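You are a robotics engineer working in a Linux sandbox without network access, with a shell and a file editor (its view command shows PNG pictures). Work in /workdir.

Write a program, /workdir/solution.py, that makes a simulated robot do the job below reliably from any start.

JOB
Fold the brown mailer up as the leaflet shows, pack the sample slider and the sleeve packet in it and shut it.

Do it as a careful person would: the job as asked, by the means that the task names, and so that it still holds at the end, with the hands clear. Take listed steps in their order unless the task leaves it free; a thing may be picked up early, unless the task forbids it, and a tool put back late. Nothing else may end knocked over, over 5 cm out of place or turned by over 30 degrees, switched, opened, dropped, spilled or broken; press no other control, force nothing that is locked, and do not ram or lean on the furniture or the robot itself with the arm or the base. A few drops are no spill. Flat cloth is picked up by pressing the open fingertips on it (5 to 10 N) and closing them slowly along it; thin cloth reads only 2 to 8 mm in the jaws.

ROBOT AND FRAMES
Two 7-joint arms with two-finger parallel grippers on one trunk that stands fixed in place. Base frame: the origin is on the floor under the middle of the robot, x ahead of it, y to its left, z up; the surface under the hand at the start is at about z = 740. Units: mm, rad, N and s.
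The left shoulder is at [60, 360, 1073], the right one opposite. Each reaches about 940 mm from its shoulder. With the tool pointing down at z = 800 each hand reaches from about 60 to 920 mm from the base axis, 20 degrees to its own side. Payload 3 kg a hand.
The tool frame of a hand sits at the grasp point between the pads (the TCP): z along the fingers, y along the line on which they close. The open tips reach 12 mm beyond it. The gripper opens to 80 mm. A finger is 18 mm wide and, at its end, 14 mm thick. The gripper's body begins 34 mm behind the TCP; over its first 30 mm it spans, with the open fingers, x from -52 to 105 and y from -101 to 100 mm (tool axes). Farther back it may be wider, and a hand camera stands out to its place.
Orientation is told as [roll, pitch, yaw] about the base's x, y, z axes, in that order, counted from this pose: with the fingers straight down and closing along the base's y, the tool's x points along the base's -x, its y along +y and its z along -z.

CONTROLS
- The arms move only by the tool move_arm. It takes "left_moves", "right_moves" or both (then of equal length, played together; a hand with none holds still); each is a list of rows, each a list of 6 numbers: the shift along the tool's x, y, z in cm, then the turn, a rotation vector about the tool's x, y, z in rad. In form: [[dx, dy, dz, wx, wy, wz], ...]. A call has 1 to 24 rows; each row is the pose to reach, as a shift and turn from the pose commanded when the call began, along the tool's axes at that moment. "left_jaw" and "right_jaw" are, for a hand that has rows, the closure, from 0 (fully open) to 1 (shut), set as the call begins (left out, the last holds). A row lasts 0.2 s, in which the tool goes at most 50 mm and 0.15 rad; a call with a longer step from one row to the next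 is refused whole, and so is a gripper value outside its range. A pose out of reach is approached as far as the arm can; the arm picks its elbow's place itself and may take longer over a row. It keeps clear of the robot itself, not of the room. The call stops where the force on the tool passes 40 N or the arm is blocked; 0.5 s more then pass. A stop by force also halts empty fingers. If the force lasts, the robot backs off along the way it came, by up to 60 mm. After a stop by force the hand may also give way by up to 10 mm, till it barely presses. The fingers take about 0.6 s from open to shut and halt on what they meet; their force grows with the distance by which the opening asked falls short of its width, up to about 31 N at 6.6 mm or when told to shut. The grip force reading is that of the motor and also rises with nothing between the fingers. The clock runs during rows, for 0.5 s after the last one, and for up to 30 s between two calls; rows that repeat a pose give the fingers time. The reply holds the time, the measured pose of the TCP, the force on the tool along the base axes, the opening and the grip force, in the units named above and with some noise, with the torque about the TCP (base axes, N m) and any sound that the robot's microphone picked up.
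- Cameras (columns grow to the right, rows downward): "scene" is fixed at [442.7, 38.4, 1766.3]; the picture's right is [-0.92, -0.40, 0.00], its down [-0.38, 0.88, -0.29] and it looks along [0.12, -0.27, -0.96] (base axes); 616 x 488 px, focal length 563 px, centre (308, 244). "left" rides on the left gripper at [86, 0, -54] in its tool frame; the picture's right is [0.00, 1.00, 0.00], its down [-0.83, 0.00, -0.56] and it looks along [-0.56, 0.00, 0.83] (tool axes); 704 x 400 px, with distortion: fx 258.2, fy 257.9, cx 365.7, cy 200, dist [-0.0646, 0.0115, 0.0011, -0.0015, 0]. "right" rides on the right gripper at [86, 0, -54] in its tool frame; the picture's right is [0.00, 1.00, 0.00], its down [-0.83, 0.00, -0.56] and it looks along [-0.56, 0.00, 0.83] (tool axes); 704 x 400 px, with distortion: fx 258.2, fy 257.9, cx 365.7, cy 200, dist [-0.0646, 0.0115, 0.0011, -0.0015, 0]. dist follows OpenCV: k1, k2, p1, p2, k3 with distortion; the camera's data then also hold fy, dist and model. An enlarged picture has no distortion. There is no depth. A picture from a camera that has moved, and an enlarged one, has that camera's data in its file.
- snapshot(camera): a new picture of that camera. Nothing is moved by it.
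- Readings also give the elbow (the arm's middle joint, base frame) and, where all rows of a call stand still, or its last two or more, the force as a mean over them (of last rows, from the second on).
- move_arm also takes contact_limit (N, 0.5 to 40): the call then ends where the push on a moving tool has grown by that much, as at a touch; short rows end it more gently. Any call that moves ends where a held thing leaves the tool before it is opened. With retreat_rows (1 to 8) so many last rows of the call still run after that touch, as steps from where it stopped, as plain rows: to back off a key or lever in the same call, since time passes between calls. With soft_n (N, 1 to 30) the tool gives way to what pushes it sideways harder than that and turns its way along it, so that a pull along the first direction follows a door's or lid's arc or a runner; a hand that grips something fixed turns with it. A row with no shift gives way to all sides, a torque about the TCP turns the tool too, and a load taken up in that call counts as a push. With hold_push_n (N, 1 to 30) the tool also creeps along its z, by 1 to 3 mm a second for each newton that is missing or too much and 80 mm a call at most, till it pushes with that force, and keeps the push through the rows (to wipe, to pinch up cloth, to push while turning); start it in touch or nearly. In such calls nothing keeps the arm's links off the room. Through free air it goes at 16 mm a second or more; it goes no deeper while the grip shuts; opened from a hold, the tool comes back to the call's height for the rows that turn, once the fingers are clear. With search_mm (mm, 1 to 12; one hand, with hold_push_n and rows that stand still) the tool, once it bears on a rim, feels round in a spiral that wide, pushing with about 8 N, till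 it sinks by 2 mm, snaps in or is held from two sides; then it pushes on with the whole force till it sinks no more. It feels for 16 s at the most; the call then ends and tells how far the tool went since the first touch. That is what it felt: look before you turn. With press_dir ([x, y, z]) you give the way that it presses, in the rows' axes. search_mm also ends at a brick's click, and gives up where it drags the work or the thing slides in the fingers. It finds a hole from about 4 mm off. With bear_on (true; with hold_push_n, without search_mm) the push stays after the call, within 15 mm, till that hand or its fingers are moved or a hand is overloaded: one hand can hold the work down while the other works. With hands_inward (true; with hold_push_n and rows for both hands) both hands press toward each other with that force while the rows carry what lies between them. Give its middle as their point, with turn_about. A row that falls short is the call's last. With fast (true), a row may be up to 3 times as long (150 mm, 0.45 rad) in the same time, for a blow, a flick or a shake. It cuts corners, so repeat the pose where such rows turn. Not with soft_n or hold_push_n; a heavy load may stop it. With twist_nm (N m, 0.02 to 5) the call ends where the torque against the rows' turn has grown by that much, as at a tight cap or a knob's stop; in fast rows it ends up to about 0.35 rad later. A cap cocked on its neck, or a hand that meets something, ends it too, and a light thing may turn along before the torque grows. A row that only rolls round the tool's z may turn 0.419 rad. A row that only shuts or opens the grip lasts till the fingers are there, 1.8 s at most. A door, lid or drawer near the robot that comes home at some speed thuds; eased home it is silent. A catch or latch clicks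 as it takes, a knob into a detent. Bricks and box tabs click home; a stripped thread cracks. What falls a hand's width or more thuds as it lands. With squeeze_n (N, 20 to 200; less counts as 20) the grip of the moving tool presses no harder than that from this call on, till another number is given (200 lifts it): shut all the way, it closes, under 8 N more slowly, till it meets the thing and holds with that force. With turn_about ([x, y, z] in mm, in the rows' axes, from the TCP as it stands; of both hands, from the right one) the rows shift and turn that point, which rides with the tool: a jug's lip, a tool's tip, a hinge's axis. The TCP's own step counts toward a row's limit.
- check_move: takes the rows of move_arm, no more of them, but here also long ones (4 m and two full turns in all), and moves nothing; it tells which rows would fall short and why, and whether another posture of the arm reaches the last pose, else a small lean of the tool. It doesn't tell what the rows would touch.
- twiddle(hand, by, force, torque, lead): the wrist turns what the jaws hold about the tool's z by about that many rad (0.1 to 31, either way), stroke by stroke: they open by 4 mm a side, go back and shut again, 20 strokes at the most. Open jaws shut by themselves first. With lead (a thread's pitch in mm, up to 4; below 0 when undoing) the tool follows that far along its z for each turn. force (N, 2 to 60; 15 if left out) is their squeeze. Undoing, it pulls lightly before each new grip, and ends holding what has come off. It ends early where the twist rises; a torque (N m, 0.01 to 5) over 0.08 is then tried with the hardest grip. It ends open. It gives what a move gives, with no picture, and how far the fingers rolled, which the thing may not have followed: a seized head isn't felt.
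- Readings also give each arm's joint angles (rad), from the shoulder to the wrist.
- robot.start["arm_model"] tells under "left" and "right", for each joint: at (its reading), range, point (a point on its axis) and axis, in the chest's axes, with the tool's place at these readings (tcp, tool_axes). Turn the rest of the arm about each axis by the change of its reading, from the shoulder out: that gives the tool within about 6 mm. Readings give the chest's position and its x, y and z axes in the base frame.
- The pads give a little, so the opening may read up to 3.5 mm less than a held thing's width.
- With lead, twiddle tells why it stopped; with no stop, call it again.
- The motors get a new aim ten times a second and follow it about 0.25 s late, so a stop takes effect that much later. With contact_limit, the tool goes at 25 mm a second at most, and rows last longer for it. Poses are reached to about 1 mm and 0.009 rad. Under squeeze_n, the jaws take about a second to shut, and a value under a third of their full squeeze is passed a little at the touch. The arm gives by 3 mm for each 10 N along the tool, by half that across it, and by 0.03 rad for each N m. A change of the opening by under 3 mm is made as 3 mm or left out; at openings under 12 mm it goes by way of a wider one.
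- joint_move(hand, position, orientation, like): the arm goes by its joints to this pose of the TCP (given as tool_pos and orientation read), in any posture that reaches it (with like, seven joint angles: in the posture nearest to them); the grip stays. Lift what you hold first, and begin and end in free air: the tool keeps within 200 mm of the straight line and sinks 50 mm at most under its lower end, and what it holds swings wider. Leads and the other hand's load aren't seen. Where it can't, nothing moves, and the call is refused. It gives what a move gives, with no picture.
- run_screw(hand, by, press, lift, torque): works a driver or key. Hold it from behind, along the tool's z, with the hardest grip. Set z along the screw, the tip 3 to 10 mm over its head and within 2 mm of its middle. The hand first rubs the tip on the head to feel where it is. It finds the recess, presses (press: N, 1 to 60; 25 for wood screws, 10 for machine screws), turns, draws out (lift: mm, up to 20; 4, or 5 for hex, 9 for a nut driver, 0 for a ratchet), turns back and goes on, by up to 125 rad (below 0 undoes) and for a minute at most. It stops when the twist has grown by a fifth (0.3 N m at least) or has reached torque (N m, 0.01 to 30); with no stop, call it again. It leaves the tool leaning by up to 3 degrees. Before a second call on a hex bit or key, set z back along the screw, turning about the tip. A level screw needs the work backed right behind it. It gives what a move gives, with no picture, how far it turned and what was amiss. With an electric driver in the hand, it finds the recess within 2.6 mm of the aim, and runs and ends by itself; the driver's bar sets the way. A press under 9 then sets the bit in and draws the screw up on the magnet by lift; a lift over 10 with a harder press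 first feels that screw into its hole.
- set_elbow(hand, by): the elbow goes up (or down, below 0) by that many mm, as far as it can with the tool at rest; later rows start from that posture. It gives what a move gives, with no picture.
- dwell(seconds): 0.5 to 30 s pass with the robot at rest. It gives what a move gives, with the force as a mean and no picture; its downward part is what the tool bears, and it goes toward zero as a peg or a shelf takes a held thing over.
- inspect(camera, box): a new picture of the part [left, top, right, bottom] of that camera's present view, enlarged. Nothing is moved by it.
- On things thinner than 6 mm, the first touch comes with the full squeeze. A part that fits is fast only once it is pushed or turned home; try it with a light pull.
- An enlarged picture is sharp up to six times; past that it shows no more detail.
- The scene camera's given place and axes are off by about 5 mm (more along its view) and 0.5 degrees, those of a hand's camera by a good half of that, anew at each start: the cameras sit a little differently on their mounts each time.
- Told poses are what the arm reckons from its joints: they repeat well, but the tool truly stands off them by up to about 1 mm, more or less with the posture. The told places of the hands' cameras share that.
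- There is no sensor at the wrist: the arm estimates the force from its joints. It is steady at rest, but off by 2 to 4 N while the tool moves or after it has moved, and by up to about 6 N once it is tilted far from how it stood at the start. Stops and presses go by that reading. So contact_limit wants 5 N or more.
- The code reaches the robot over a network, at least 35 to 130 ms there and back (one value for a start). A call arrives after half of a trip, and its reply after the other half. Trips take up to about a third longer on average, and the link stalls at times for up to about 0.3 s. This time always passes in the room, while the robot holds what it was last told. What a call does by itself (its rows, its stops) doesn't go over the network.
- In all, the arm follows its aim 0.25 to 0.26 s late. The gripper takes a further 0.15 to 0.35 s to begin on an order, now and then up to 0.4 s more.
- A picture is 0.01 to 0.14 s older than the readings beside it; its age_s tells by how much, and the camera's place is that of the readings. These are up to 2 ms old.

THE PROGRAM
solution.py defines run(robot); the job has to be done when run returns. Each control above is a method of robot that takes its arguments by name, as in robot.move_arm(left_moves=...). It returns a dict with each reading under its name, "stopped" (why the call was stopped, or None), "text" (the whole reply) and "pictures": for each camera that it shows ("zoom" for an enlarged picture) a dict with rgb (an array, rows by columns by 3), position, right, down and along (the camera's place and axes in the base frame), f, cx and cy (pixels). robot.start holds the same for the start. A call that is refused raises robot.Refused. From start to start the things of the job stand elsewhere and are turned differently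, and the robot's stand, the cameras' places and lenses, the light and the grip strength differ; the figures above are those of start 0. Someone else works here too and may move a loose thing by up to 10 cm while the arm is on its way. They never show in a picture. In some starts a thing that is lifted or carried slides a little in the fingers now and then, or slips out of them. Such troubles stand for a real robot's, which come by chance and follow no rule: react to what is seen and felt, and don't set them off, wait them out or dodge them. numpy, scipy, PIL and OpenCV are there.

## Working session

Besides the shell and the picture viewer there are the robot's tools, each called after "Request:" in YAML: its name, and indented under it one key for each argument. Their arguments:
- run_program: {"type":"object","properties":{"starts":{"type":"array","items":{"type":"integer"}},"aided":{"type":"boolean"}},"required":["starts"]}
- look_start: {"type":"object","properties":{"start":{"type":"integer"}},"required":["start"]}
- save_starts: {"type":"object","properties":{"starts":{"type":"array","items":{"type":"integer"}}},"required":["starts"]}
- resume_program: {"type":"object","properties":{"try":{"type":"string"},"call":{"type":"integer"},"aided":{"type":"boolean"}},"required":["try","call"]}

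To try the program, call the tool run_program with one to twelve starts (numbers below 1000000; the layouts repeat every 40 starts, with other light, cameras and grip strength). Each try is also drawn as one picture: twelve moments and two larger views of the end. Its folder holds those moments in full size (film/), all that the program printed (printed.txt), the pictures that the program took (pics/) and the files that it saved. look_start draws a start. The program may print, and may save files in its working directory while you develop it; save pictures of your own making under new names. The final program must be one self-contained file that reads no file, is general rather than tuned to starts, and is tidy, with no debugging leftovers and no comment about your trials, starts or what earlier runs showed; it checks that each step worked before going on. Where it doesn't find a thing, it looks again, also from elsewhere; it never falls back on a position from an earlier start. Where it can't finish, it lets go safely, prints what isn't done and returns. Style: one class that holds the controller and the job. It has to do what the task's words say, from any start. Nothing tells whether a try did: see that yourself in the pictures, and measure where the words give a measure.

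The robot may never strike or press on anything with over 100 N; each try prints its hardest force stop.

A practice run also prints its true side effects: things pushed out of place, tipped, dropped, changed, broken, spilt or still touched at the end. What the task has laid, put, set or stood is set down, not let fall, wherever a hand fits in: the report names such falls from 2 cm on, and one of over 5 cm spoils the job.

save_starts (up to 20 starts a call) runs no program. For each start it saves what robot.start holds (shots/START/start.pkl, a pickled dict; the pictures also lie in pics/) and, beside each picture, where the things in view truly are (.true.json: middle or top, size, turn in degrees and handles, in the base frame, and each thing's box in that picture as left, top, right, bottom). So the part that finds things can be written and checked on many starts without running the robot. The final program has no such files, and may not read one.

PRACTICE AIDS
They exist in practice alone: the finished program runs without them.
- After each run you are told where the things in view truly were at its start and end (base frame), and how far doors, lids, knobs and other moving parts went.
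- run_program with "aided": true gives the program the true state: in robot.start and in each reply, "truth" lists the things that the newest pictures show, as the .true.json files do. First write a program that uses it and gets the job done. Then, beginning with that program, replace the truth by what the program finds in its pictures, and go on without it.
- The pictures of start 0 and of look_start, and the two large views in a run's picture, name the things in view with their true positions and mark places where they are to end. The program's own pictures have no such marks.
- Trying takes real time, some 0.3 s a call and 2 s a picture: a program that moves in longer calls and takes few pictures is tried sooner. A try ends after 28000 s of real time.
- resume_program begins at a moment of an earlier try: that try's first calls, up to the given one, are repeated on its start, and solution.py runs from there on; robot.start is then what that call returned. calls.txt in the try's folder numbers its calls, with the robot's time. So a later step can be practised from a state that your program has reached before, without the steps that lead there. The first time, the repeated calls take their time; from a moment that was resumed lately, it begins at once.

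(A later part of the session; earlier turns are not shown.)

Request:
run_program:
  starts: [0,10,18,12,39,4,7,8,9,11,13,14]
  aided: true

```text
start 0: the program ran to its end; ended at 241 s after 150 calls; force stops 2, the hardest at 40 N; side effects: sample box is still touched; sample box back is still touched; picture: runs/072_start0/film.png
truly, at the start (base frame, mm): brown mailer middle [585.0, -96.0, 741.0], turned -168.0 degrees; sample slider middle [597.0, 146.0, 749.0], turned -123.0 degrees; brown mailer inside top [586.0, -100.0, 743.0], turned -168.0 degrees; sleeve packet middle [521.0, -442.0, 749.0], turned -85.0 degrees; brown mailer front wall middle [567.0, -13.0, 741.0], turned to 0.0 degrees (shut 90.0, open 0.0); brown mailer left front ear middle [679.0, 10.0, 741.0], turned to -0.0 degrees (shut 90.0, open 0.0); brown mailer tuck flap middle [639.0, -340.0, 741.0], turned to -0.0 degrees (shut 90.0, open 0.0); brown mailer right lid wing middle [519.0, -284.0, 741.0], turned to 0.0 degrees (shut 90.0, open 0.0); brown mailer lid middle [622.0, -262.0, 741.0], turned to -0.0 degrees (shut 90.0, open 0.0); brown mailer right front ear middle [456.0, -38.0, 741.0], turned to -0.0 degrees (shut 90.0, open 0.0); brown mailer back wall middle [604.0, -180.0, 741.0], turned to -0.0 degrees (shut 90.0, open 0.0); brown mailer right back ear middle [492.0, -203.0, 741.0], turned to 0.0 degrees (shut 90.0, open 0.0); brown mailer left lid wing middle [724.0, -240.0, 741.0], turned to 0.0 degrees (shut 90.0, open 0.0); brown mailer left outer wall middle [708.0, -70.0, 741.0], turned to -0.0 degrees (shut 90.0, open 0.0); brown mailer left wall top middle [742.0, -62.0, 741.0], turned to 0.0 degrees (shut 90.0, open 0.0); brown mailer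 left inner wall middle [775.0, -55.0, 741.0], turned to 0.0 degrees (shut 90.0, open 0.0)
truly, at the end (base frame, mm): brown mailer middle [473.0, 2.0, 741.0], turned -89.0 degrees; sample slider middle [689.0, 277.0, 749.0], turned -123.0 degrees; brown mailer inside top [477.0, 2.0, 743.0], turned -89.0 degrees; sleeve packet middle [521.0, -442.0, 749.0], turned -85.0 degrees; brown mailer back wall middle [558.0, 4.0, 741.0], turned to -0.0 degrees (shut 90.0, open 0.0); brown mailer right front ear middle [397.0, -113.0, 760.0], turned to -1.2 degrees (shut 90.0, open 0.0); brown mailer front wall middle [395.0, 1.0, 761.0], turned to 39.7 degrees (shut 90.0, open 0.0); brown mailer left back ear middle [554.0, 118.0, 742.0], turned to 0.2 degrees (shut 90.0, open 0.0); brown mailer left outer wall middle [470.0, 127.0, 742.0], turned to 0.1 degrees (shut 90.0, open 0.0); brown mailer right outer wall middle [475.0, -123.0, 742.0], turned to 0.1 degrees (shut 90.0, open 0.0); brown mailer lid middle [642.0, 6.0, 742.0], turned to 0.0 degrees (shut 90.0, open 0.0); brown mailer right wall top middle [476.0, -158.0, 742.0], turned to 0.1 degrees (shut 90.0, open 0.0); brown mailer left wall top middle [469.0, 162.0, 742.0], turned to 0.0 degrees (shut 90.0, open 0.0); brown mailer left lid wing middle [640.0, 111.0, 742.0], turned to 0.2 degrees (shut 90.0, open 0.0); brown mailer right back ear middle [559.0, -110.0, 742.0], turned to 0.3 degrees (shut 90.0, open 0.0); brown mailer left front ear middle [393.0, 114.0, 761.0], turned to 0.7 degrees (shut 90.0, open 0.0)
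truly, parts that move: brown mailer front wall turns from 90 (shut) to 0 (open) degrees: 0 at the start, 0 to 95.9 on the way, 39.7 at the end; brown mailer left front ear turns from 90 (shut) to 0 (open) degrees: -0 at the start, -0 to 1 on the way, 0.7 at the end; brown mailer tuck flap turns from 90 (shut) to 0 (open) degrees: -0 at the start, -0 to -0 on the way, 0 at the end; brown mailer right lid wing turns from 90 (shut) to 0 (open) degrees: 0 at the start, 0 to 0.1 on the way, 0.1 at the end; brown mailer lid turns from 90 (shut) to 0 (open) degrees: -0 at the start, -0 to -0 on the way, 0 at the end; brown mailer right front ear turns from 90 (shut) to 0 (open) degrees: -0 at the start, -3.8 to -0 on the way, -1.2 at the end; brown mailer back wall turns from 90 (shut) to 0 (open) degrees: -0 at the start, -0 to 0.4 on the way, -0 at the end; brown mailer right back ear turns from 90 (shut) to 0 (open) degrees: 0 at the start, 0 to 0.3 on the way, 0.3 at the end
Trying again: stopped in row 5 (right hand): the force on the tool passed its limit at 40 N (the readings are from after the stop); the commanded pose is now the measured one.
Trying again: the mailer does not look as it should.
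FAILED Setback('stopped in row 6 (left hand): the force on the tool passed its limit at 40 N (the readings are from after the stop); the commanded pose is now the measured one') at raise_front:826 > s

start 10: the program ran to its end; ended at 680 s after 355 calls; force stops 1, the hardest at 40 N; side effects: sample box front is still touched; picture: runs/072_start10/film.png
truly, at the start (base frame, mm): brown mailer middle [578.0, -39.0, 741.0], turned 147.0 degrees; sample slider middle [610.0, 168.0, 749.0], turned -96.0 degrees; brown mailer inside top [575.0, -42.0, 743.0], turned 147.0 degrees; sleeve packet middle [494.0, -410.0, 749.0], turned 8.0 degrees; brown mailer tuck flap middle [440.0, -247.0, 741.0], turned to -0.0 degrees (shut 90.0, open 0.0); brown mailer lid middle [484.0, -180.0, 741.0], turned to -0.0 degrees (shut 90.0, open 0.0); brown mailer right front ear middle [529.0, 94.0, 741.0], turned to -0.0 degrees (shut 90.0, open 0.0); brown mailer front wall middle [625.0, 32.0, 741.0], turned to 0.0 degrees (shut 90.0, open 0.0); brown mailer left lid wing middle [572.0, -238.0, 741.0], turned to 0.0 degrees (shut 90.0, open 0.0); brown mailer right lid wing middle [396.0, -122.0, 741.0], turned to 0.0 degrees (shut 90.0, open 0.0); brown mailer right outer wall middle [473.0, 30.0, 741.0], turned to -0.0 degrees (shut 90.0, open 0.0); brown mailer back wall middle [530.0, -110.0, 741.0], turned to -0.0 degrees (shut 90.0, open 0.0); brown mailer right wall top middle [444.0, 49.0, 741.0], turned to -0.0 degrees (shut 90.0, open 0.0); brown mailer right inner wall middle [416.0, 68.0, 741.0], turned to 0.0 degrees (shut 90.0, open 0.0); brown mailer left back ear middle [626.0, -172.0, 741.0], turned to 0.0 degrees (shut 90.0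, open 0.0); brown mailer left front ear middle [719.0, -31.0, 741.0], turned to -0.0 degrees (shut 90.0, open 0.0)
truly, at the end (base frame, mm): brown mailer middle [474.0, -2.0, 742.0], turned -91.0 degrees; sample slider middle [691.0, 277.0, 749.0], turned -96.0 degrees; brown mailer inside top [478.0, -2.0, 744.0], turned -91.0 degrees; sleeve packet middle [494.0, -410.0, 749.0], turned 8.0 degrees; brown mailer right inner wall middle [473.0, -89.0, 775.0], turned to 98.1 degrees (shut 90.0, open 0.0); brown mailer right wall top middle [473.0, -93.0, 805.0], turned to 81.2 degrees (shut 90.0, open 0.0); brown mailer right outer wall middle [473.0, -96.0, 773.0], turned to 89.6 degrees (shut 90.0, open 0.0); brown mailer front wall middle [420.0, -2.0, 773.0], turned to 89.6 degrees (shut 90.0, open 0.0); brown mailer left lid wing middle [531.0, 101.0, 859.0], turned to -0.7 degrees (shut 90.0, open 0.0); brown mailer back wall middle [528.0, -3.0, 774.0], turned to 89.3 degrees (shut 90.0, open 0.0); brown mailer left wall top middle [475.0, 88.0, 806.0], turned to 87.8 degrees (shut 90.0, open 0.0); brown mailer right lid wing middle [529.0, -109.0, 857.0], turned to -1.0 degrees (shut 90.0, open 0.0); brown mailer lid middle [530.0, -4.0, 858.0], turned to -0.9 degrees (shut 90.0, open 0.0); brown mailer left outer wall middle [475.0, 91.0, 774.0], turned to 89.6 degrees (shut 90.0, open 0.0); brown mailer left inner wall middle [475.0, 84.0, 775.0], turned to 91.5 degrees (shut 90.0, open 0.0); brown mailer left back ear middle [505.0, 87.0, 773.0], turned to 89.5 degrees (shut 90.0, open 0.0)
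truly, parts that move: brown mailer tuck flap turns from 90 (shut) to 0 (open) degrees: -0 at the start, -0 to 0.1 on the way, 0.1 at the end; brown mailer lid turns from 90 (shut) to 0 (open) degrees: -0 at the start, -1.4 to 1.4 on the way, -0.9 at the end; brown mailer right front ear turns from 90 (shut) to 0 (open) degrees: -0 at the start, -0 to 155.1 on the way, 89.5 at the end; brown mailer front wall turns from 90 (shut) to 0 (open) degrees: 0 at the start, -3.8 to 97.8 on the way, 89.6 at the end; brown mailer left lid wing turns from 90 (shut) to 0 (open) degrees: 0 at the start, -0.8 to 0.3 on the way, -0.7 at the end; brown mailer right lid wing turns from 90 (shut) to 0 (open) degrees: 0 at the start, -1.4 to 1.4 on the way, -1 at the end; brown mailer right outer wall turns from 90 (shut) to 0 (open) degrees: -0 at the start, -2.6 to 90.4 on the way, 89.6 at the end; brown mailer back wall turns from 90 (shut) to 0 (open) degrees: -0 at the start, -0 to 137.6 on the way, 89.3 at the end
Trying again: stopped in row 2 (right hand): the force on the tool passed its limit at 40 N (the readings are from after the stop); the commanded pose is now the measured one.
Trying again: the left wall's tabs did not click home.
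FAILED Setback("the left wall's tabs did not click home") at roll_side:996

start 18: the program ran to its end; ended at 789 s after 419 calls; force stops 0; side effects: none; picture: runs/072_start18/film.png
truly, at the start (base frame, mm): brown mailer middle [529.0, 9.0, 741.0], turned -117.0 degrees; sample slider middle [506.0, 357.0, 749.0], turned 129.0 degrees; brown mailer inside top [533.0, 7.0, 743.0], turned -117.0 degrees; sleeve packet middle [514.0, -287.0, 749.0], turned 17.0 degrees; brown mailer left inner wall middle [618.0, 182.0, 741.0], turned to 0.0 degrees (shut 90.0, open 0.0); brown mailer left front ear middle [506.0, 149.0, 741.0], turned to -0.0 degrees (shut 90.0, open 0.0); brown mailer left wall top middle [602.0, 151.0, 741.0], turned to 0.0 degrees (shut 90.0, open 0.0); brown mailer left outer wall middle [586.0, 120.0, 741.0], turned to -0.0 degrees (shut 90.0, open 0.0); brown mailer right lid wing middle [632.0, -162.0, 741.0], turned to 0.0 degrees (shut 90.0, open 0.0); brown mailer left back ear middle [656.0, 72.0, 741.0], turned to 0.0 degrees (shut 90.0, open 0.0); brown mailer right back ear middle [552.0, -130.0, 741.0], turned to 0.0 degrees (shut 90.0, open 0.0); brown mailer front wall middle [453.0, 48.0, 741.0], turned to 0.0 degrees (shut 90.0, open 0.0); brown mailer right inner wall middle [440.0, -164.0, 741.0], turned to 0.0 degrees (shut 90.0, open 0.0); brown mailer right wall top middle [456.0, -133.0, 741.0], turned to 0.0 degrees (shut 90.0, open 0.0); brown mailer tuck flap middle [751.0, -105.0, 741.0], turned to -0.0 degrees (shut 90.0, open 0.0); brown mailer lid middle [680.0, -68.0, 741.0], turned to -0.0 degrees (shut 90.0, open 0.0)
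truly, at the end (base frame, mm): brown mailer right wall top middle [398.0, 5.0, 805.0], turned to 79.2 degrees (shut 90.0, open 0.0); brown mailer lid middle [489.0, 4.0, 802.0], turned to 91.5 degrees (shut 90.0, open 0.0); brown mailer front wall middle [489.0, 59.0, 773.0], turned to 89.5 degrees (shut 90.0, open 0.0); brown mailer tuck flap middle [489.0, 56.0, 772.0], turned to 88.1 degrees (shut 90.0, open 0.0); brown mailer back wall middle [488.0, -49.0, 773.0], turned to 90.9 degrees (shut 90.0, open 0.0); brown mailer right lid wing middle [407.0, 3.0, 779.0], turned to 91.8 degrees (shut 90.0, open 0.0); brown mailer right outer wall middle [395.0, 5.0, 773.0], turned to 89.7 degrees (shut 90.0, open 0.0); brown mailer left wall top middle [579.0, 4.0, 805.0], turned to 84.0 degrees (shut 90.0, open 0.0); brown mailer left inner wall middle [575.0, 4.0, 774.0], turned to 95.3 degrees (shut 90.0, open 0.0); brown mailer left outer wall middle [582.0, 4.0, 773.0], turned to 89.6 degrees (shut 90.0, open 0.0)
truly, parts that move: brown mailer left inner wall turns from 90 (shut) to 0 (open) degrees: 0 at the start, 0 to 107.8 on the way, 95.3 at the end; brown mailer left front ear turns from 90 (shut) to 0 (open) degrees: -0 at the start, -0 to 157.8 on the way, 89.5 at the end; brown mailer left wall top turns from 90 (shut) to 0 (open) degrees: 0 at the start, 0 to 99.2 on the way, 84 at the end; brown mailer left outer wall turns from 90 (shut) to 0 (open) degrees: -0 at the start, -0.1 to 90.3 on the way, 89.6 at the end; brown mailer right lid wing turns from 90 (shut) to 0 (open) degrees: 0 at the start, -1.9 to 159.3 on the way, 91.8 at the end; brown mailer left back ear turns from 90 (shut) to 0 (open) degrees: 0 at the start, 0 to 158.9 on the way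, 89.5 at the end; brown mailer right back ear turns from 90 (shut) to 0 (open) degrees: 0 at the start, -0.6 to 158.9 on the way, 89.5 at the end; brown mailer front wall turns from 90 (shut) to 0 (open) degrees: 0 at the start, -4.4 to 97.9 on the way, 89.5 at the end
OK

start 12: the program ran to its end; ended at 323 s after 194 calls; force stops 4, the hardest at 40 N; side effects: sample box is still touched; sample box back is still touched; sample box front is still touched; picture: runs/072_start12/film.png
truly, at the start (base frame, mm): brown mailer middle [583.0, 60.0, 741.0], turned 70.0 degrees; sample slider middle [728.0, 445.0, 749.0], turned 144.0 degrees; brown mailer inside top [579.0, 61.0, 743.0], turned 70.0 degrees; sleeve packet middle [585.0, -235.0, 749.0], turned -30.0 degrees; brown mailer right inner wall middle [648.0, 243.0, 741.0], turned to 0.0 degrees (shut 90.0, open 0.0); brown mailer right wall top middle [637.0, 211.0, 741.0], turned to 0.0 degrees (shut 90.0, open 0.0); brown mailer right outer wall middle [625.0, 178.0, 741.0], turned to -0.0 degrees (shut 90.0, open 0.0); brown mailer right back ear middle [542.0, 195.0, 741.0], turned to 0.0 degrees (shut 90.0, open 0.0); brown mailer right front ear middle [700.0, 139.0, 741.0], turned to -0.0 degrees (shut 90.0, open 0.0); brown mailer left wall top middle [530.0, -91.0, 741.0], turned to 0.0 degrees (shut 90.0, open 0.0); brown mailer left inner wall middle [518.0, -123.0, 741.0], turned to 0.0 degrees (shut 90.0, open 0.0); brown mailer left outer wall middle [541.0, -58.0, 741.0], turned to -0.0 degrees (shut 90.0, open 0.0); brown mailer right lid wing middle [458.0, 216.0, 741.0], turned to 0.0 degrees (shut 90.0, open 0.0); brown mailer left front ear middle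 [624.0, -75.0, 741.0], turned to -0.0 degrees (shut 90.0, open 0.0); brown mailer left back ear middle [466.0, -19.0, 741.0], turned to 0.0 degrees (shut 90.0, open 0.0); brown mailer back wall middle [502.0, 88.0, 741.0], turned to -0.0 degrees (shut 90.0, open 0.0)
truly, at the end (base frame, mm): brown mailer middle [476.0, 2.0, 741.0], turned -87.0 degrees; sample slider middle [728.0, 445.0, 749.0], turned 144.0 degrees; brown mailer inside top [480.0, 2.0, 743.0], turned -87.0 degrees; sleeve packet middle [598.0, -320.0, 749.0], turned -30.0 degrees; brown mailer back wall middle [562.0, 6.0, 741.0], turned to -0.0 degrees (shut 90.0, open 0.0); brown mailer right front ear middle [404.0, -116.0, 760.0], turned to -1.4 degrees (shut 90.0, open 0.0); brown mailer front wall middle [398.0, -2.0, 761.0], turned to 38.2 degrees (shut 90.0, open 0.0); brown mailer left back ear middle [555.0, 119.0, 742.0], turned to 0.4 degrees (shut 90.0, open 0.0); brown mailer left outer wall middle [470.0, 127.0, 742.0], turned to 0.0 degrees (shut 90.0, open 0.0); brown mailer right outer wall middle [482.0, -123.0, 742.0], turned to 0.2 degrees (shut 90.0, open 0.0); brown mailer lid middle [646.0, 10.0, 742.0], turned to 0.0 degrees (shut 90.0, open 0.0); brown mailer left lid wing middle [641.0, 115.0, 742.0], turned to 0.3 degrees (shut 90.0, open 0.0); brown mailer right wall top middle [484.0, -158.0, 742.0], turned to 0.1 degrees (shut 90.0, open 0.0); brown mailer left wall top middle [469.0, 161.0, 742.0], turned to 0.1 degrees (shut 90.0, open 0.0); brown mailer right back ear middle [566.0, -108.0, 742.0], turned to 0.3 degrees (shut 90.0, open 0.0); brown mailer left front ear middle [393.0, 112.0, 760.0], turned to 0.0 degrees (shut 90.0, open 0.0)
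truly, parts that move: brown mailer right inner wall turns from 90 (shut) to 0 (open) degrees: 0 at the start, 0 to 0 on the way, -0 at the end; brown mailer right wall top turns from 90 (shut) to 0 (open) degrees: 0 at the start, 0 to 0.1 on the way, 0.1 at the end; brown mailer right outer wall turns from 90 (shut) to 0 (open) degrees: -0 at the start, -0 to 0.2 on the way, 0.2 at the end; brown mailer right back ear turns from 90 (shut) to 0 (open) degrees: 0 at the start, 0 to 0.3 on the way, 0.3 at the end; brown mailer right front ear turns from 90 (shut) to 0 (open) degrees: -0 at the start, -3.5 to 0.7 on the way, -1.4 at the end; brown mailer left wall top turns from 90 (shut) to 0 (open) degrees: 0 at the start, 0 to 0.1 on the way, 0.1 at the end; brown mailer left inner wall turns from 90 (shut) to 0 (open) degrees: 0 at the start, 0 to 0 on the way, 0 at the end; brown mailer left outer wall turns from 90 (shut) to 0 (open) degrees: -0 at the start, -0.1 to 0.4 on the way, 0 at the end
Trying again: stopped in row 5 (right hand): the force on the tool passed its limit at 40 N (the readings are from after the stop); the commanded pose is now the measured one.
Trying again: stopped in row 6 (left hand): the force on the tool passed its limit at 40 N (the readings are from after the stop); the commanded pose is now the measured one.
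FAILED Setback('stopped in row 6 (left hand): the force on the tool passed its limit at 40 N (the readings are from after the stop); the commanded pose is now the measured one') at raise_front:826 > s

start 39: the program ran to its end; ended at 304 s after 176 calls; force stops 3, the hardest at 40 N; side effects: sample box is still touched; picture: runs/072_start39/film.png
truly, at the start (base frame, mm): brown mailer middle [407.0, -61.0, 741.0], turned -103.0 degrees; sample slider middle [437.0, 263.0, 749.0], turned 157.0 degrees; brown mailer inside top [411.0, -62.0, 743.0], turned -103.0 degrees; sleeve packet middle [516.0, -312.0, 749.0], turned 2.0 degrees; brown mailer right back ear middle [462.0, -191.0, 741.0], turned to 0.0 degrees (shut 90.0, open 0.0); brown mailer right wall top middle [370.0, -217.0, 741.0], turned to 0.0 degrees (shut 90.0, open 0.0); brown mailer right inner wall middle [362.0, -250.0, 741.0], turned to 0.0 degrees (shut 90.0, open 0.0); brown mailer right outer wall middle [378.0, -183.0, 741.0], turned to -0.0 degrees (shut 90.0, open 0.0); brown mailer right lid wing middle [548.0, -202.0, 741.0], turned to 0.0 degrees (shut 90.0, open 0.0); brown mailer back wall middle [490.0, -81.0, 741.0], turned to -0.0 degrees (shut 90.0, open 0.0); brown mailer right front ear middle [299.0, -152.0, 741.0], turned to -0.0 degrees (shut 90.0, open 0.0); brown mailer lid middle [572.0, -100.0, 741.0], turned to -0.0 degrees (shut 90.0, open 0.0); brown mailer tuck flap middle [650.0, -118.0, 741.0], turned to -0.0 degrees (shut 90.0, open 0.0); leaflet middle [881.0, 76.0, 873.0], turned -90.0 degrees; brown mailer left inner wall middle [451.0, 128.0, 741.0], turned to 0.0 degrees (shut 90.0, open 0.0); brown mailer front wall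 middle [324.0, -41.0, 741.0], turned to 0.0 degrees (shut 90.0, open 0.0)
truly, at the end (base frame, mm): brown mailer middle [381.0, 1.0, 741.0], turned -90.0 degrees; sample slider middle [547.0, 297.0, 749.0], turned 157.0 degrees; brown mailer inside top [385.0, 1.0, 743.0], turned -90.0 degrees; sleeve packet middle [516.0, -312.0, 749.0], turned 2.0 degrees; brown mailer right front ear middle [302.0, -113.0, 757.0], turned to -0.4 degrees (shut 90.0, open 0.0); brown mailer back wall middle [467.0, 2.0, 741.0], turned to -0.0 degrees (shut 90.0, open 0.0); brown mailer front wall middle [300.0, 1.0, 757.0], turned to 30.6 degrees (shut 90.0, open 0.0); brown mailer left back ear middle [464.0, 115.0, 742.0], turned to 0.5 degrees (shut 90.0, open 0.0); brown mailer right outer wall middle [382.0, -124.0, 742.0], turned to 0.0 degrees (shut 90.0, open 0.0); brown mailer left outer wall middle [380.0, 126.0, 742.0], turned to 0.1 degrees (shut 90.0, open 0.0); brown mailer lid middle [551.0, 2.0, 742.0], turned to 0.0 degrees (shut 90.0, open 0.0); brown mailer right wall top middle [382.0, -159.0, 742.0], turned to 0.0 degrees (shut 90.0, open 0.0); brown mailer left lid wing middle [550.0, 107.0, 742.0], turned to 0.3 degrees (shut 90.0, open 0.0); brown mailer left wall top middle [380.0, 161.0, 742.0], turned to 0.0 degrees (shut 90.0, open 0.0); brown mailer right back ear middle [466.0, -112.0, 742.0], turned to 1.3 degrees (shut 90.0, open 0.0); brown mailer right inner wall middle [382.0, -193.0, 742.0], turned to -0.0 degrees (shut 90.0, open 0.0)
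truly, parts that move: brown mailer right back ear turns from 90 (shut) to 0 (open) degrees: 0 at the start, -3.7 to 1.4 on the way, 1.3 at the end; brown mailer right wall top turns from 90 (shut) to 0 (open) degrees: 0 at the start, 0 to 0 on the way, 0 at the end; brown mailer right inner wall turns from 90 (shut) to 0 (open) degrees: 0 at the start, 0 to 0 on the way, -0 at the end; brown mailer right outer wall turns from 90 (shut) to 0 (open) degrees: -0 at the start, -0 to 0.2 on the way, 0 at the end; brown mailer right lid wing turns from 90 (shut) to 0 (open) degrees: 0 at the start, -1.6 to 0.2 on the way, 0.1 at the end; brown mailer back wall turns from 90 (shut) to 0 (open) degrees: -0 at the start, -4.1 to 0.2 on the way, -0 at the end; brown mailer right front ear turns from 90 (shut) to 0 (open) degrees: -0 at the start, -2.4 to -0 on the way, -0.4 at the end; brown mailer lid turns from 90 (shut) to 0 (open) degrees: -0 at the start, -0.5 to 0.1 on the way, 0 at the end
Trying again: stopped in row 5 (right hand): the force on the tool passed its limit at 40 N (the readings are from after the stop); the commanded pose is now the measured one.
Trying again: stopped in row 6 (left hand): the force on the tool passed its limit at 40 N (the readings are from after the stop); the commanded pose is now the measured one.
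FAILED Setback('stopped in row 6 (left hand): the force on the tool passed its limit at 40 N (the readings are from after the stop); the commanded pose is now the measured one') at raise_front:826 > s

start 4: the program ran to its end; ended at 847 s after 432 calls; force stops 0; side effects: none; picture: runs/072_start4/film.png
truly, at the start (base frame, mm): brown mailer middle [638.0, -115.0, 741.0], turned -117.0 degrees; sample slider middle [673.0, 302.0, 749.0], turned 160.0 degrees; brown mailer inside top [641.0, -117.0, 743.0], turned -117.0 degrees; sleeve packet middle [749.0, -396.0, 749.0], turned -71.0 degrees; brown mailer left front ear middle [615.0, 25.0, 741.0], turned to -0.0 degrees (shut 90.0, open 0.0); brown mailer left inner wall middle [727.0, 58.0, 741.0], turned to 0.0 degrees (shut 90.0, open 0.0); brown mailer left wall top middle [711.0, 27.0, 741.0], turned to 0.0 degrees (shut 90.0, open 0.0); brown mailer left outer wall middle [695.0, -4.0, 741.0], turned to -0.0 degrees (shut 90.0, open 0.0); brown mailer front wall middle [562.0, -76.0, 741.0], turned to 0.0 degrees (shut 90.0, open 0.0); brown mailer left back ear middle [764.0, -52.0, 741.0], turned to 0.0 degrees (shut 90.0, open 0.0); brown mailer right front ear middle [511.0, -177.0, 741.0], turned to -0.0 degrees (shut 90.0, open 0.0); brown mailer back wall middle [714.0, -154.0, 741.0], turned to -0.0 degrees (shut 90.0, open 0.0); brown mailer left lid wing middle [837.0, -99.0, 741.0], turned to 0.0 degrees (shut 90.0, open 0.0); brown mailer right outer wall middle [580.0, -226.0, 741.0], turned to -0.0 degrees (shut 90.0, open 0.0)
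truly, at the end (base frame, mm): brown mailer right wall top middle [436.0, 1.0, 805.0], turned to 80.6 degrees (shut 90.0, open 0.0); brown mailer lid middle [526.0, 0.0, 803.0], turned to 90.8 degrees (shut 90.0, open 0.0); brown mailer front wall middle [526.0, 55.0, 773.0], turned to 89.4 degrees (shut 90.0, open 0.0); brown mailer tuck flap middle [526.0, 52.0, 773.0], turned to 88.8 degrees (shut 90.0, open 0.0); brown mailer back wall middle [526.0, -53.0, 773.0], turned to 90.9 degrees (shut 90.0, open 0.0); brown mailer right lid wing middle [444.0, 0.0, 780.0], turned to 90.8 degrees (shut 90.0, open 0.0); brown mailer right outer wall middle [432.0, 1.0, 773.0], turned to 89.6 degrees (shut 90.0, open 0.0); brown mailer left wall top middle [616.0, 1.0, 805.0], turned to 82.0 degrees (shut 90.0, open 0.0); brown mailer left inner wall middle [612.0, 1.0, 774.0], turned to 97.2 degrees (shut 90.0, open 0.0); brown mailer left outer wall middle [619.0, 1.0, 773.0], turned to 89.6 degrees (shut 90.0, open 0.0)
truly, parts that move: brown mailer left front ear turns from 90 (shut) to 0 (open) degrees: -0 at the start, -0 to 158.5 on the way, 89.5 at the end; brown mailer left inner wall turns from 90 (shut) to 0 (open) degrees: 0 at the start, 0 to 109 on the way, 97.2 at the end; brown mailer left wall top turns from 90 (shut) to 0 (open) degrees: 0 at the start, 0 to 99.3 on the way, 82 at the end; brown mailer left outer wall turns from 90 (shut) to 0 (open) degrees: -0 at the start, -0 to 90.4 on the way, 89.6 at the end; brown mailer front wall turns from 90 (shut) to 0 (open) degrees: 0 at the start, -4.3 to 92.8 on the way, 89.4 at the end; brown mailer left back ear turns from 90 (shut) to 0 (open) degrees: 0 at the start, -0.1 to 158.5 on the way, 89.5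 at the end; brown mailer right front ear turns from 90 (shut) to 0 (open) degrees: -0 at the start, -0 to 155.1 on the way, 89.5 at the end; brown mailer back wall turns from 90 (shut) to 0 (open) degrees: -0 at the start, -0.1 to 137.8 on the way, 90.9 at the end
OK

start 7: the program ran to its end; ended at 811 s after 425 calls; force stops 0; side effects: none; picture: runs/072_start7/film.png
truly, at the start (base frame, mm): brown mailer middle [405.0, 11.0, 741.0], turned -106.0 degrees; sample slider middle [623.0, 380.0, 749.0], turned -40.0 degrees; brown mailer inside top [409.0, 10.0, 743.0], turned -106.0 degrees; sleeve packet middle [427.0, -248.0, 749.0], turned 38.0 degrees; brown mailer right lid wing middle [540.0, -136.0, 741.0], turned to 0.0 degrees (shut 90.0, open 0.0); brown mailer tuck flap middle [645.0, -56.0, 741.0], turned to -0.0 degrees (shut 90.0, open 0.0); brown mailer lid middle [568.0, -35.0, 741.0], turned to -0.0 degrees (shut 90.0, open 0.0); brown mailer left inner wall middle [457.0, 198.0, 741.0], turned to 0.0 degrees (shut 90.0, open 0.0); brown mailer right back ear middle [455.0, -121.0, 741.0], turned to 0.0 degrees (shut 90.0, open 0.0); brown mailer left wall top middle [448.0, 165.0, 741.0], turned to 0.0 degrees (shut 90.0, open 0.0); brown mailer left outer wall middle [438.0, 131.0, 741.0], turned to -0.0 degrees (shut 90.0, open 0.0); leaflet middle [851.0, 47.0, 873.0], turned -88.0 degrees; brown mailer left back ear middle [516.0, 98.0, 741.0], turned to 0.0 degrees (shut 90.0, open 0.0); brown mailer back wall middle [487.0, -12.0, 741.0], turned to -0.0 degrees (shut 90.0, open 0.0); brown mailer left lid wing middle [596.0, 67.0, 741.0], turned to 0.0 degrees (shut 90.0, open 0.0); brown mailer left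 front ear middle [354.0, 143.0, 741.0], turned to -0.0 degrees (shut 90.0, open 0.0)
truly, at the end (base frame, mm): brown mailer right wall top middle [400.0, 3.0, 805.0], turned to 78.8 degrees (shut 90.0, open 0.0); brown mailer lid middle [491.0, 3.0, 803.0], turned to 91.2 degrees (shut 90.0, open 0.0); brown mailer front wall middle [490.0, 58.0, 773.0], turned to 89.5 degrees (shut 90.0, open 0.0); brown mailer tuck flap middle [490.0, 54.0, 773.0], turned to 88.4 degrees (shut 90.0, open 0.0); brown mailer back wall middle [491.0, -50.0, 773.0], turned to 90.8 degrees (shut 90.0, open 0.0); brown mailer right lid wing middle [409.0, 2.0, 779.0], turned to 90.7 degrees (shut 90.0, open 0.0); brown mailer right outer wall middle [397.0, 3.0, 773.0], turned to 89.7 degrees (shut 90.0, open 0.0); brown mailer left wall top middle [581.0, 3.0, 805.0], turned to 81.8 degrees (shut 90.0, open 0.0); brown mailer left inner wall middle [577.0, 3.0, 775.0], turned to 97.4 degrees (shut 90.0, open 0.0); brown mailer left outer wall middle [584.0, 3.0, 773.0], turned to 89.6 degrees (shut 90.0, open 0.0)
truly, parts that move: brown mailer right lid wing turns from 90 (shut) to 0 (open) degrees: 0 at the start, -1.3 to 158.2 on the way, 90.7 at the end; brown mailer tuck flap turns from 90 (shut) to 0 (open) degrees: -0 at the start, -0 to 109.7 on the way, 88.4 at the end; brown mailer lid turns from 90 (shut) to 0 (open) degrees: -0 at the start, -4.3 to 91.2 on the way, 91.2 at the end; brown mailer left inner wall turns from 90 (shut) to 0 (open) degrees: 0 at the start, 0 to 106.9 on the way, 97.4 at the end; brown mailer right back ear turns from 90 (shut) to 0 (open) degrees: 0 at the start, -0.5 to 159.8 on the way, 89.5 at the end; brown mailer left wall top turns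 from 90 (shut) to 0 (open) degrees: 0 at the start, 0 to 99.2 on the way, 81.8 at the end; brown mailer left outer wall turns from 90 (shut) to 0 (open) degrees: -0 at the start, -0 to 90.4 on the way, 89.6 at the end; brown mailer left back ear turns from 90 (shut) to 0 (open) degrees: 0 at the start, 0 to 160 on the way, 89.5 at the end
OK

start 8: the program ran to its end; ended at 1038 s after 538 calls; force stops 0; side effects: none; picture: runs/072_start8/film.png
truly, at the start (base frame, mm): brown mailer middle [580.0, 9.0, 741.0], turned -116.0 degrees; sample slider middle [577.0, 348.0, 749.0], turned 35.0 degrees; brown mailer inside top [584.0, 8.0, 743.0], turned -116.0 degrees; sleeve packet middle [644.0, -448.0, 749.0], turned -115.0 degrees; brown mailer left front ear middle [555.0, 149.0, 741.0], turned to -0.0 degrees (shut 90.0, open 0.0); brown mailer left wall top middle [651.0, 153.0, 741.0], turned to 0.0 degrees (shut 90.0, open 0.0); brown mailer left inner wall middle [666.0, 183.0, 741.0], turned to 0.0 degrees (shut 90.0, open 0.0); brown mailer left outer wall middle [635.0, 121.0, 741.0], turned to -0.0 degrees (shut 90.0, open 0.0); brown mailer front wall middle [504.0, 47.0, 741.0], turned to 0.0 degrees (shut 90.0, open 0.0); brown mailer left back ear middle [706.0, 74.0, 741.0], turned to 0.0 degrees (shut 90.0, open 0.0); brown mailer right inner wall middle [495.0, -165.0, 741.0], turned to 0.0 degrees (shut 90.0, open 0.0); brown mailer right wall top middle [510.0, -134.0, 741.0], turned to 0.0 degrees (shut 90.0, open 0.0); brown mailer back wall middle [657.0, -29.0, 741.0], turned to -0.0 degrees (shut 90.0, open 0.0); brown mailer right outer wall middle [525.0, -103.0, 741.0], turned to -0.0 degrees (shut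 90.0, open 0.0); brown mailer left lid wing middle [779.0, 29.0, 741.0], turned to 0.0 degrees (shut 90.0, open 0.0); brown mailer right back ear middle [606.0, -130.0, 741.0], turned to 0.0 degrees (shut 90.0, open 0.0)
truly, at the end (base frame, mm): brown mailer right wall top middle [436.0, 3.0, 805.0], turned to 78.7 degrees (shut 90.0, open 0.0); brown mailer lid middle [527.0, 3.0, 803.0], turned to 91.0 degrees (shut 90.0, open 0.0); brown mailer front wall middle [527.0, 58.0, 773.0], turned to 89.5 degrees (shut 90.0, open 0.0); brown mailer tuck flap middle [527.0, 55.0, 773.0], turned to 88.6 degrees (shut 90.0, open 0.0); brown mailer back wall middle [527.0, -50.0, 773.0], turned to 90.8 degrees (shut 90.0, open 0.0); brown mailer right lid wing middle [445.0, 2.0, 780.0], turned to 91.3 degrees (shut 90.0, open 0.0); brown mailer right inner wall middle [440.0, 3.0, 775.0], turned to 100.6 degrees (shut 90.0, open 0.0); brown mailer right outer wall middle [433.0, 3.0, 773.0], turned to 89.7 degrees (shut 90.0, open 0.0); brown mailer left wall top middle [617.0, 4.0, 805.0], turned to 82.5 degrees (shut 90.0, open 0.0); brown mailer left inner wall middle [613.0, 4.0, 774.0], turned to 96.8 degrees (shut 90.0, open 0.0); brown mailer left outer wall middle [620.0, 4.0, 773.0], turned to 89.6 degrees (shut 90.0, open 0.0)
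truly, parts that move: brown mailer left front ear turns from 90 (shut) to 0 (open) degrees: -0 at the start, -0 to 157.5 on the way, 89.5 at the end; brown mailer left wall top turns from 90 (shut) to 0 (open) degrees: 0 at the start, 0 to 99 on the way, 82.5 at the end; brown mailer left inner wall turns from 90 (shut) to 0 (open) degrees: 0 at the start, 0 to 108.8 on the way, 96.8 at the end; brown mailer left outer wall turns from 90 (shut) to 0 (open) degrees: -0 at the start, -0 to 90.4 on the way, 89.6 at the end; brown mailer front wall turns from 90 (shut) to 0 (open) degrees: 0 at the start, -3.6 to 97.8 on the way, 89.5 at the end; brown mailer left back ear turns from 90 (shut) to 0 (open) degrees: 0 at the start, 0 to 160.4 on the way, 89.5 at the end; brown mailer right inner wall turns from 90 (shut) to 0 (open) degrees: 0 at the start, 0 to 116.9 on the way, 100.6 at the end; brown mailer right wall top turns from 90 (shut) to 0 (open) degrees: 0 at the start, 0 to 80.1 on the way, 78.7 at the end
Trying again: the right wall's tabs did not click home.
Trying again: the right wall's tabs did not click home.
Trying again: the slider slipped out of the fingers.
OK

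start 9: the program ran to its end; ended at 789 s after 415 calls; force stops 0; side effects: none; picture: runs/072_start9/film.png
truly, at the start (base frame, mm): brown mailer middle [523.0, -105.0, 741.0], turned -82.0 degrees; sample slider middle [735.0, 148.0, 749.0], turned -121.0 degrees; brown mailer inside top [527.0, -104.0, 743.0], turned -82.0 degrees; sleeve packet middle [730.0, -462.0, 749.0], turned 44.0 degrees; brown mailer left inner wall middle [498.0, 88.0, 741.0], turned to 0.0 degrees (shut 90.0, open 0.0); brown mailer left wall top middle [502.0, 54.0, 741.0], turned to 0.0 degrees (shut 90.0, open 0.0); brown mailer left outer wall middle [507.0, 19.0, 741.0], turned to -0.0 degrees (shut 90.0, open 0.0); brown mailer left back ear middle [592.0, 19.0, 741.0], turned to 0.0 degrees (shut 90.0, open 0.0); brown mailer left front ear middle [425.0, -3.0, 741.0], turned to -0.0 degrees (shut 90.0, open 0.0); brown mailer left lid wing middle [678.0, 22.0, 741.0], turned to 0.0 degrees (shut 90.0, open 0.0); brown mailer back wall middle [608.0, -94.0, 741.0], turned to -0.0 degrees (shut 90.0, open 0.0); brown mailer front wall middle [439.0, -116.0, 741.0], turned to 0.0 degrees (shut 90.0, open 0.0); brown mailer lid middle [691.0, -83.0, 741.0], turned to -0.0 degrees (shut 90.0, open 0.0); brown mailer tuck flap middle [771.0, -72.0, 741.0], turned to -0.0 degrees (shut 90.0, open 0.0)
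truly, at the end (base frame, mm): brown mailer right wall top middle [402.0, 3.0, 805.0], turned to 81.9 degrees (shut 90.0, open 0.0); brown mailer lid middle [492.0, 3.0, 803.0], turned to 90.4 degrees (shut 90.0, open 0.0); brown mailer tuck flap middle [492.0, 54.0, 774.0], turned to 89.2 degrees (shut 90.0, open 0.0); brown mailer front wall middle [492.0, 57.0, 773.0], turned to 89.4 degrees (shut 90.0, open 0.0); brown mailer back wall middle [492.0, -50.0, 773.0], turned to 90.9 degrees (shut 90.0, open 0.0); brown mailer right lid wing middle [410.0, 2.0, 780.0], turned to 90.3 degrees (shut 90.0, open 0.0); brown mailer right inner wall middle [405.0, 3.0, 774.0], turned to 97.3 degrees (shut 90.0, open 0.0); brown mailer right outer wall middle [398.0, 3.0, 773.0], turned to 89.6 degrees (shut 90.0, open 0.0); brown mailer left wall top middle [582.0, 3.0, 805.0], turned to 81.6 degrees (shut 90.0, open 0.0); brown mailer left inner wall middle [578.0, 3.0, 775.0], turned to 97.7 degrees (shut 90.0, open 0.0); brown mailer left outer wall middle [585.0, 3.0, 773.0], turned to 89.6 degrees (shut 90.0, open 0.0)
truly, parts that move: brown mailer left inner wall turns from 90 (shut) to 0 (open) degrees: 0 at the start, 0 to 107 on the way, 97.7 at the end; brown mailer left wall top turns from 90 (shut) to 0 (open) degrees: 0 at the start, 0 to 98.7 on the way, 81.6 at the end; brown mailer left outer wall turns from 90 (shut) to 0 (open) degrees: -0 at the start, -0 to 90.4 on the way, 89.6 at the end; brown mailer left back ear turns from 90 (shut) to 0 (open) degrees: 0 at the start, 0 to 159.6 on the way, 89.5 at the end; brown mailer left front ear turns from 90 (shut) to 0 (open) degrees: -0 at the start, -0 to 158.9 on the way, 89.5 at the end; brown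 mailer left lid wing turns from 90 (shut) to 0 (open) degrees: 0 at the start, -0.2 to 159.3 on the way, 91.2 at the end; brown mailer back wall turns from 90 (shut) to 0 (open) degrees: -0 at the start, -0 to 137.8 on the way, 90.9 at the end; brown mailer front wall turns from 90 (shut) to 0 (open) degrees: 0 at the start, -4.3 to 96.3 on the way, 89.4 at the end
OK

start 11: the program ran to its end; ended at 786 s after 419 calls; force stops 0; side effects: none; picture: runs/072_start11/film.png
truly, at the start (base frame, mm): brown mailer middle [532.0, -90.0, 741.0], turned -38.0 degrees; sample slider middle [454.0, 284.0, 749.0], turned -158.0 degrees; brown mailer inside top [534.0, -87.0, 743.0], turned -38.0 degrees; sleeve packet middle [708.0, -349.0, 749.0], turned 111.0 degrees; brown mailer right front ear middle [571.0, -226.0, 741.0], turned to -0.0 degrees (shut 90.0, open 0.0); brown mailer front wall middle [480.0, -157.0, 741.0], turned to 0.0 degrees (shut 90.0, open 0.0); brown mailer left lid wing middle [552.0, 109.0, 741.0], turned to 0.0 degrees (shut 90.0, open 0.0); brown mailer right wall top middle [658.0, -187.0, 741.0], turned to 0.0 degrees (shut 90.0, open 0.0); brown mailer right inner wall middle [686.0, -208.0, 741.0], turned to 0.0 degrees (shut 90.0, open 0.0); brown mailer right outer wall middle [631.0, -166.0, 741.0], turned to -0.0 degrees (shut 90.0, open 0.0); brown mailer left back ear middle [493.0, 46.0, 741.0], turned to 0.0 degrees (shut 90.0, open 0.0); brown mailer tuck flap middle [684.0, 108.0, 741.0], turned to -0.0 degrees (shut 90.0, open 0.0); brown mailer lid middle [635.0, 45.0, 741.0], turned to -0.0 degrees (shut 90.0, open 0.0); brown mailer left inner wall middle [378.0, 29.0, 741.0], turned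 to 0.0 degrees (shut 90.0, open 0.0); brown mailer left wall top middle [405.0, 8.0, 741.0], turned to 0.0 degrees (shut 90.0, open 0.0); brown mailer left outer wall middle [433.0, -14.0, 741.0], turned to -0.0 degrees (shut 90.0, open 0.0)
truly, at the end (base frame, mm): brown mailer right wall top middle [401.0, 4.0, 805.0], turned to 79.9 degrees (shut 90.0, open 0.0); brown mailer lid middle [491.0, 4.0, 803.0], turned to 90.9 degrees (shut 90.0, open 0.0); brown mailer front wall middle [491.0, 59.0, 773.0], turned to 89.5 degrees (shut 90.0, open 0.0); brown mailer tuck flap middle [491.0, 56.0, 773.0], turned to 88.7 degrees (shut 90.0, open 0.0); brown mailer back wall middle [491.0, -49.0, 773.0], turned to 90.8 degrees (shut 90.0, open 0.0); brown mailer right lid wing middle [409.0, 3.0, 780.0], turned to 90.1 degrees (shut 90.0, open 0.0); brown mailer right inner wall middle [405.0, 4.0, 775.0], turned to 99.3 degrees (shut 90.0, open 0.0); brown mailer right outer wall middle [397.0, 4.0, 773.0], turned to 89.6 degrees (shut 90.0, open 0.0); brown mailer left wall top middle [581.0, 5.0, 805.0], turned to 82.0 degrees (shut 90.0, open 0.0); brown mailer left inner wall middle [577.0, 5.0, 774.0], turned to 97.3 degrees (shut 90.0, open 0.0); brown mailer left outer wall middle [584.0, 5.0, 773.0], turned to 89.6 degrees (shut 90.0, open 0.0)
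truly, parts that move: brown mailer right front ear turns from 90 (shut) to 0 (open) degrees: -0 at the start, -0 to 152.9 on the way, 89.5 at the end; brown mailer front wall turns from 90 (shut) to 0 (open) degrees: 0 at the start, -4.1 to 99.1 on the way, 89.5 at the end; brown mailer left lid wing turns from 90 (shut) to 0 (open) degrees: 0 at the start, 0 to 158.4 on the way, 90.6 at the end; brown mailer right wall top turns from 90 (shut) to 0 (open) degrees: 0 at the start, 0 to 85.4 on the way, 79.9 at the end; brown mailer right inner wall turns from 90 (shut) to 0 (open) degrees: 0 at the start, 0 to 110.9 on the way, 99.3 at the end; brown mailer right outer wall turns from 90 (shut) to 0 (open) degrees: -0 at the start, -2.7 to 90.4 on the way, 89.6 at the end; brown mailer left back ear turns from 90 (shut) to 0 (open) degrees: 0 at the start, -0.1 to 159.2 on the way, 89.5 at the end; brown mailer tuck flap turns from 90 (shut) to 0 (open) degrees: -0 at the start, -0 to 105.8 on the way, 88.7 at the end
OK

start 13: the program ran to its end; ended at 780 s after 420 calls; force stops 0; side effects: none; picture: runs/072_start13/film.png
truly, at the start (base frame, mm): brown mailer middle [470.0, -22.0, 741.0], turned -70.0 degrees; sample slider middle [583.0, 310.0, 749.0], turned -105.0 degrees; brown mailer inside top [473.0, -21.0, 743.0], turned -70.0 degrees; sleeve packet middle [414.0, -359.0, 749.0], turned 96.0 degrees; brown mailer left lid wing middle [594.0, 134.0, 741.0], turned to 0.0 degrees (shut 90.0, open 0.0); brown mailer right inner wall middle [535.0, -205.0, 741.0], turned to 0.0 degrees (shut 90.0, open 0.0); brown mailer left back ear middle [511.0, 113.0, 741.0], turned to 0.0 degrees (shut 90.0, open 0.0); brown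 mailer right wall top middle [523.0, -173.0, 741.0], turned to 0.0 degrees (shut 90.0, open 0.0); brown mailer right outer wall middle [512.0, -140.0, 741.0], turned to -0.0 degrees (shut 90.0, open 0.0); brown mailer left inner wall middle [405.0, 161.0, 741.0], turned to 0.0 degrees (shut 90.0, open 0.0); brown mailer right back ear middle [587.0, -101.0, 741.0], turned to 0.0 degrees (shut 90.0, open 0.0); brown mailer left wall top middle [416.0, 128.0, 741.0], turned to 0.0 degrees (shut 90.0, open 0.0); brown mailer left outer wall middle [428.0, 96.0, 741.0], turned to -0.0 degrees (shut 90.0, open 0.0); brown mailer lid middle [629.0, 35.0, 741.0], turned to -0.0 degrees (shut 90.0, open 0.0); brown mailer tuck flap middle [705.0, 61.0, 741.0], turned to -0.0 degrees (shut 90.0, open 0.0); brown mailer right front ear middle [428.0, -158.0, 741.0], turned to -0.0 degrees (shut 90.0, open 0.0)
truly, at the end (base frame, mm): brown mailer right wall top middle [401.0, 2.0, 805.0], turned to 82.6 degrees (shut 90.0, open 0.0); brown mailer lid middle [491.0, 2.0, 803.0], turned to 90.5 degrees (shut 90.0, open 0.0); brown mailer tuck flap middle [491.0, 54.0, 774.0], turned to 89.1 degrees (shut 90.0, open 0.0); brown mailer front wall middle [491.0, 57.0, 773.0], turned to 89.5 degrees (shut 90.0, open 0.0); brown mailer back wall middle [491.0, -51.0, 773.0], turned to 90.9 degrees (shut 90.0, open 0.0); brown mailer right lid wing middle [410.0, 1.0, 780.0], turned to 92.3 degrees (shut 90.0, open 0.0); brown mailer right inner wall middle [405.0, 2.0, 774.0], turned to 96.7 degrees (shut 90.0, open 0.0); brown mailer right outer wall middle [398.0, 2.0, 773.0], turned to 89.6 degrees (shut 90.0, open 0.0); brown mailer left wall top middle [581.0, 3.0, 805.0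], turned to 82.6 degrees (shut 90.0, open 0.0); brown mailer left inner wall middle [578.0, 3.0, 774.0], turned to 96.6 degrees (shut 90.0, open 0.0); brown mailer left outer wall middle [585.0, 3.0, 773.0], turned to 89.6 degrees (shut 90.0, open 0.0)
truly, parts that move: brown mailer left lid wing turns from 90 (shut) to 0 (open) degrees: 0 at the start, 0 to 158.9 on the way, 91.2 at the end; brown mailer right inner wall turns from 90 (shut) to 0 (open) degrees: 0 at the start, 0 to 110.2 on the way, 96.7 at the end; brown mailer left back ear turns from 90 (shut) to 0 (open) degrees: 0 at the start, 0 to 159.9 on the way, 89.5 at the end; brown mailer right wall top turns from 90 (shut) to 0 (open) degrees: 0 at the start, 0 to 98.6 on the way, 82.6 at the end; brown mailer right outer wall turns from 90 (shut) to 0 (open) degrees: -0 at the start, -2.3 to 90.4 on the way, 89.6 at the end; brown mailer left inner wall turns from 90 (shut) to 0 (open) degrees: 0 at the start, 0 to 105.7 on the way, 96.6 at the end; brown mailer right back ear turns from 90 (shut) to 0 (open) degrees: 0 at the start, -0.3 to 161.3 on the way, 89.5 at the end; brown mailer left wall top turns from 90 (shut) to 0 (open) degrees: 0 at the start, 0 to 99.2 on the way, 82.6 at the end
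OK

start 14: the program ran to its end; ended at 835 s after 445 calls; force stops 0; side effects: none; picture: runs/072_start14/film.png
truly, at the start (base frame, mm): brown mailer middle [481.0, -49.0, 741.0], turned -125.0 degrees; sample slider middle [452.0, 288.0, 749.0], turned 88.0 degrees; brown mailer inside top [484.0, -51.0, 743.0], turned -125.0 degrees; sleeve packet middle [609.0, -337.0, 749.0], turned -100.0 degrees; brown mailer right back ear middle [485.0, -191.0, 741.0], turned to 0.0 degrees (shut 90.0, open 0.0); brown mailer right lid wing middle [560.0, -233.0, 741.0], turned to 0.0 degrees (shut 90.0, open 0.0); brown mailer left inner wall middle [592.0, 110.0, 741.0], turned to 0.0 degrees (shut 90.0, open 0.0); brown mailer right wall top middle [389.0, -180.0, 741.0], turned to 0.0 degrees (shut 90.0, open 0.0); brown mailer right inner wall middle [370.0, -208.0, 741.0], turned to 0.0 degrees (shut 90.0, open 0.0); brown mailer left front ear middle [477.0, 92.0, 741.0], turned to -0.0 degrees (shut 90.0, open 0.0); brown mailer right outer wall middle [409.0, -152.0, 741.0], turned to -0.0 degrees (shut 90.0, open 0.0); brown mailer left wall top middle [572.0, 82.0, 741.0], turned to 0.0 degrees (shut 90.0, open 0.0); brown mailer left outer wall middle [552.0, 53.0, 741.0], turned to -0.0 degrees (shut 90.0, open 0.0); brown mailer back wall middle [551.0, -98.0, 741.0], turned to -0.0 degrees (shut 90.0, open 0.0); brown mailer lid middle [620.0, -146.0, 741.0], turned to -0.0 degrees (shut 90.0, open 0.0); brown mailer right front ear middle [347.0, -94.0, 741.0], turned to -0.0 degrees (shut 90.0, open 0.0)
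truly, at the end (base frame, mm): brown mailer middle [491.0, 2.0, 741.0], turned -180.0 degrees; brown mailer right wall top middle [401.0, 2.0, 805.0], turned to 78.9 degrees (shut 90.0, open 0.0); brown mailer lid middle [491.0, 2.0, 802.0], turned to 91.5 degrees (shut 90.0, open 0.0); brown mailer front wall middle [491.0, 57.0, 773.0], turned to 89.4 degrees (shut 90.0, open 0.0); brown mailer tuck flap middle [491.0, 54.0, 772.0], turned to 88.1 degrees (shut 90.0, open 0.0); brown mailer back wall middle [492.0, -51.0, 773.0], turned to 91.0 degrees (shut 90.0, open 0.0); brown mailer right lid wing middle [410.0, 1.0, 779.0], turned to 90.3 degrees (shut 90.0, open 0.0); brown mailer right inner wall middle [405.0, 2.0, 775.0], turned to 100.3 degrees (shut 90.0, open 0.0); brown mailer right outer wall middle [398.0, 2.0, 773.0], turned to 89.7 degrees (shut 90.0, open 0.0); brown mailer left wall top middle [582.0, 3.0, 805.0], turned to 88.6 degrees (shut 90.0, open 0.0); brown mailer left inner wall middle [578.0, 3.0, 774.0], turned to 90.8 degrees (shut 90.0, open 0.0); brown mailer left outer wall middle [585.0, 3.0, 773.0], turned to 89.6 degrees (shut 90.0, open 0.0)
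truly, parts that move: brown mailer right back ear turns from 90 (shut) to 0 (open) degrees: 0 at the start, -0.4 to 158.5 on the way, 89.5 at the end; brown mailer right lid wing turns from 90 (shut) to 0 (open) degrees: 0 at the start, -1.3 to 158.1 on the way, 90.3 at the end; brown mailer left inner wall turns from 90 (shut) to 0 (open) degrees: 0 at the start, 0 to 108.1 on the way, 90.8 at the end; brown mailer right wall top turns from 90 (shut) to 0 (open) degrees: 0 at the start, 0 to 80.5 on the way, 78.9 at the end; brown mailer right inner wall turns from 90 (shut) to 0 (open) degrees: 0 at the start, 0 to 111.1 on the way, 100.3 at the end; brown mailer left front ear turns from 90 (shut) to 0 (open) degrees: -0 at the start, -0 to 158.3 on the way, 89.5 at the end; brown mailer right outer wall turns from 90 (shut) to 0 (open) degrees: -0 at the start, -2.3 to 90.1 on the way, 89.7 at the end; brown mailer left wall top turns from 90 (shut) to 0 (open) degrees: 0 at the start, 0 to 99.1 on the way, 88.6 at the end
Trying again: the way into the box is not free for the slider.
OK
```

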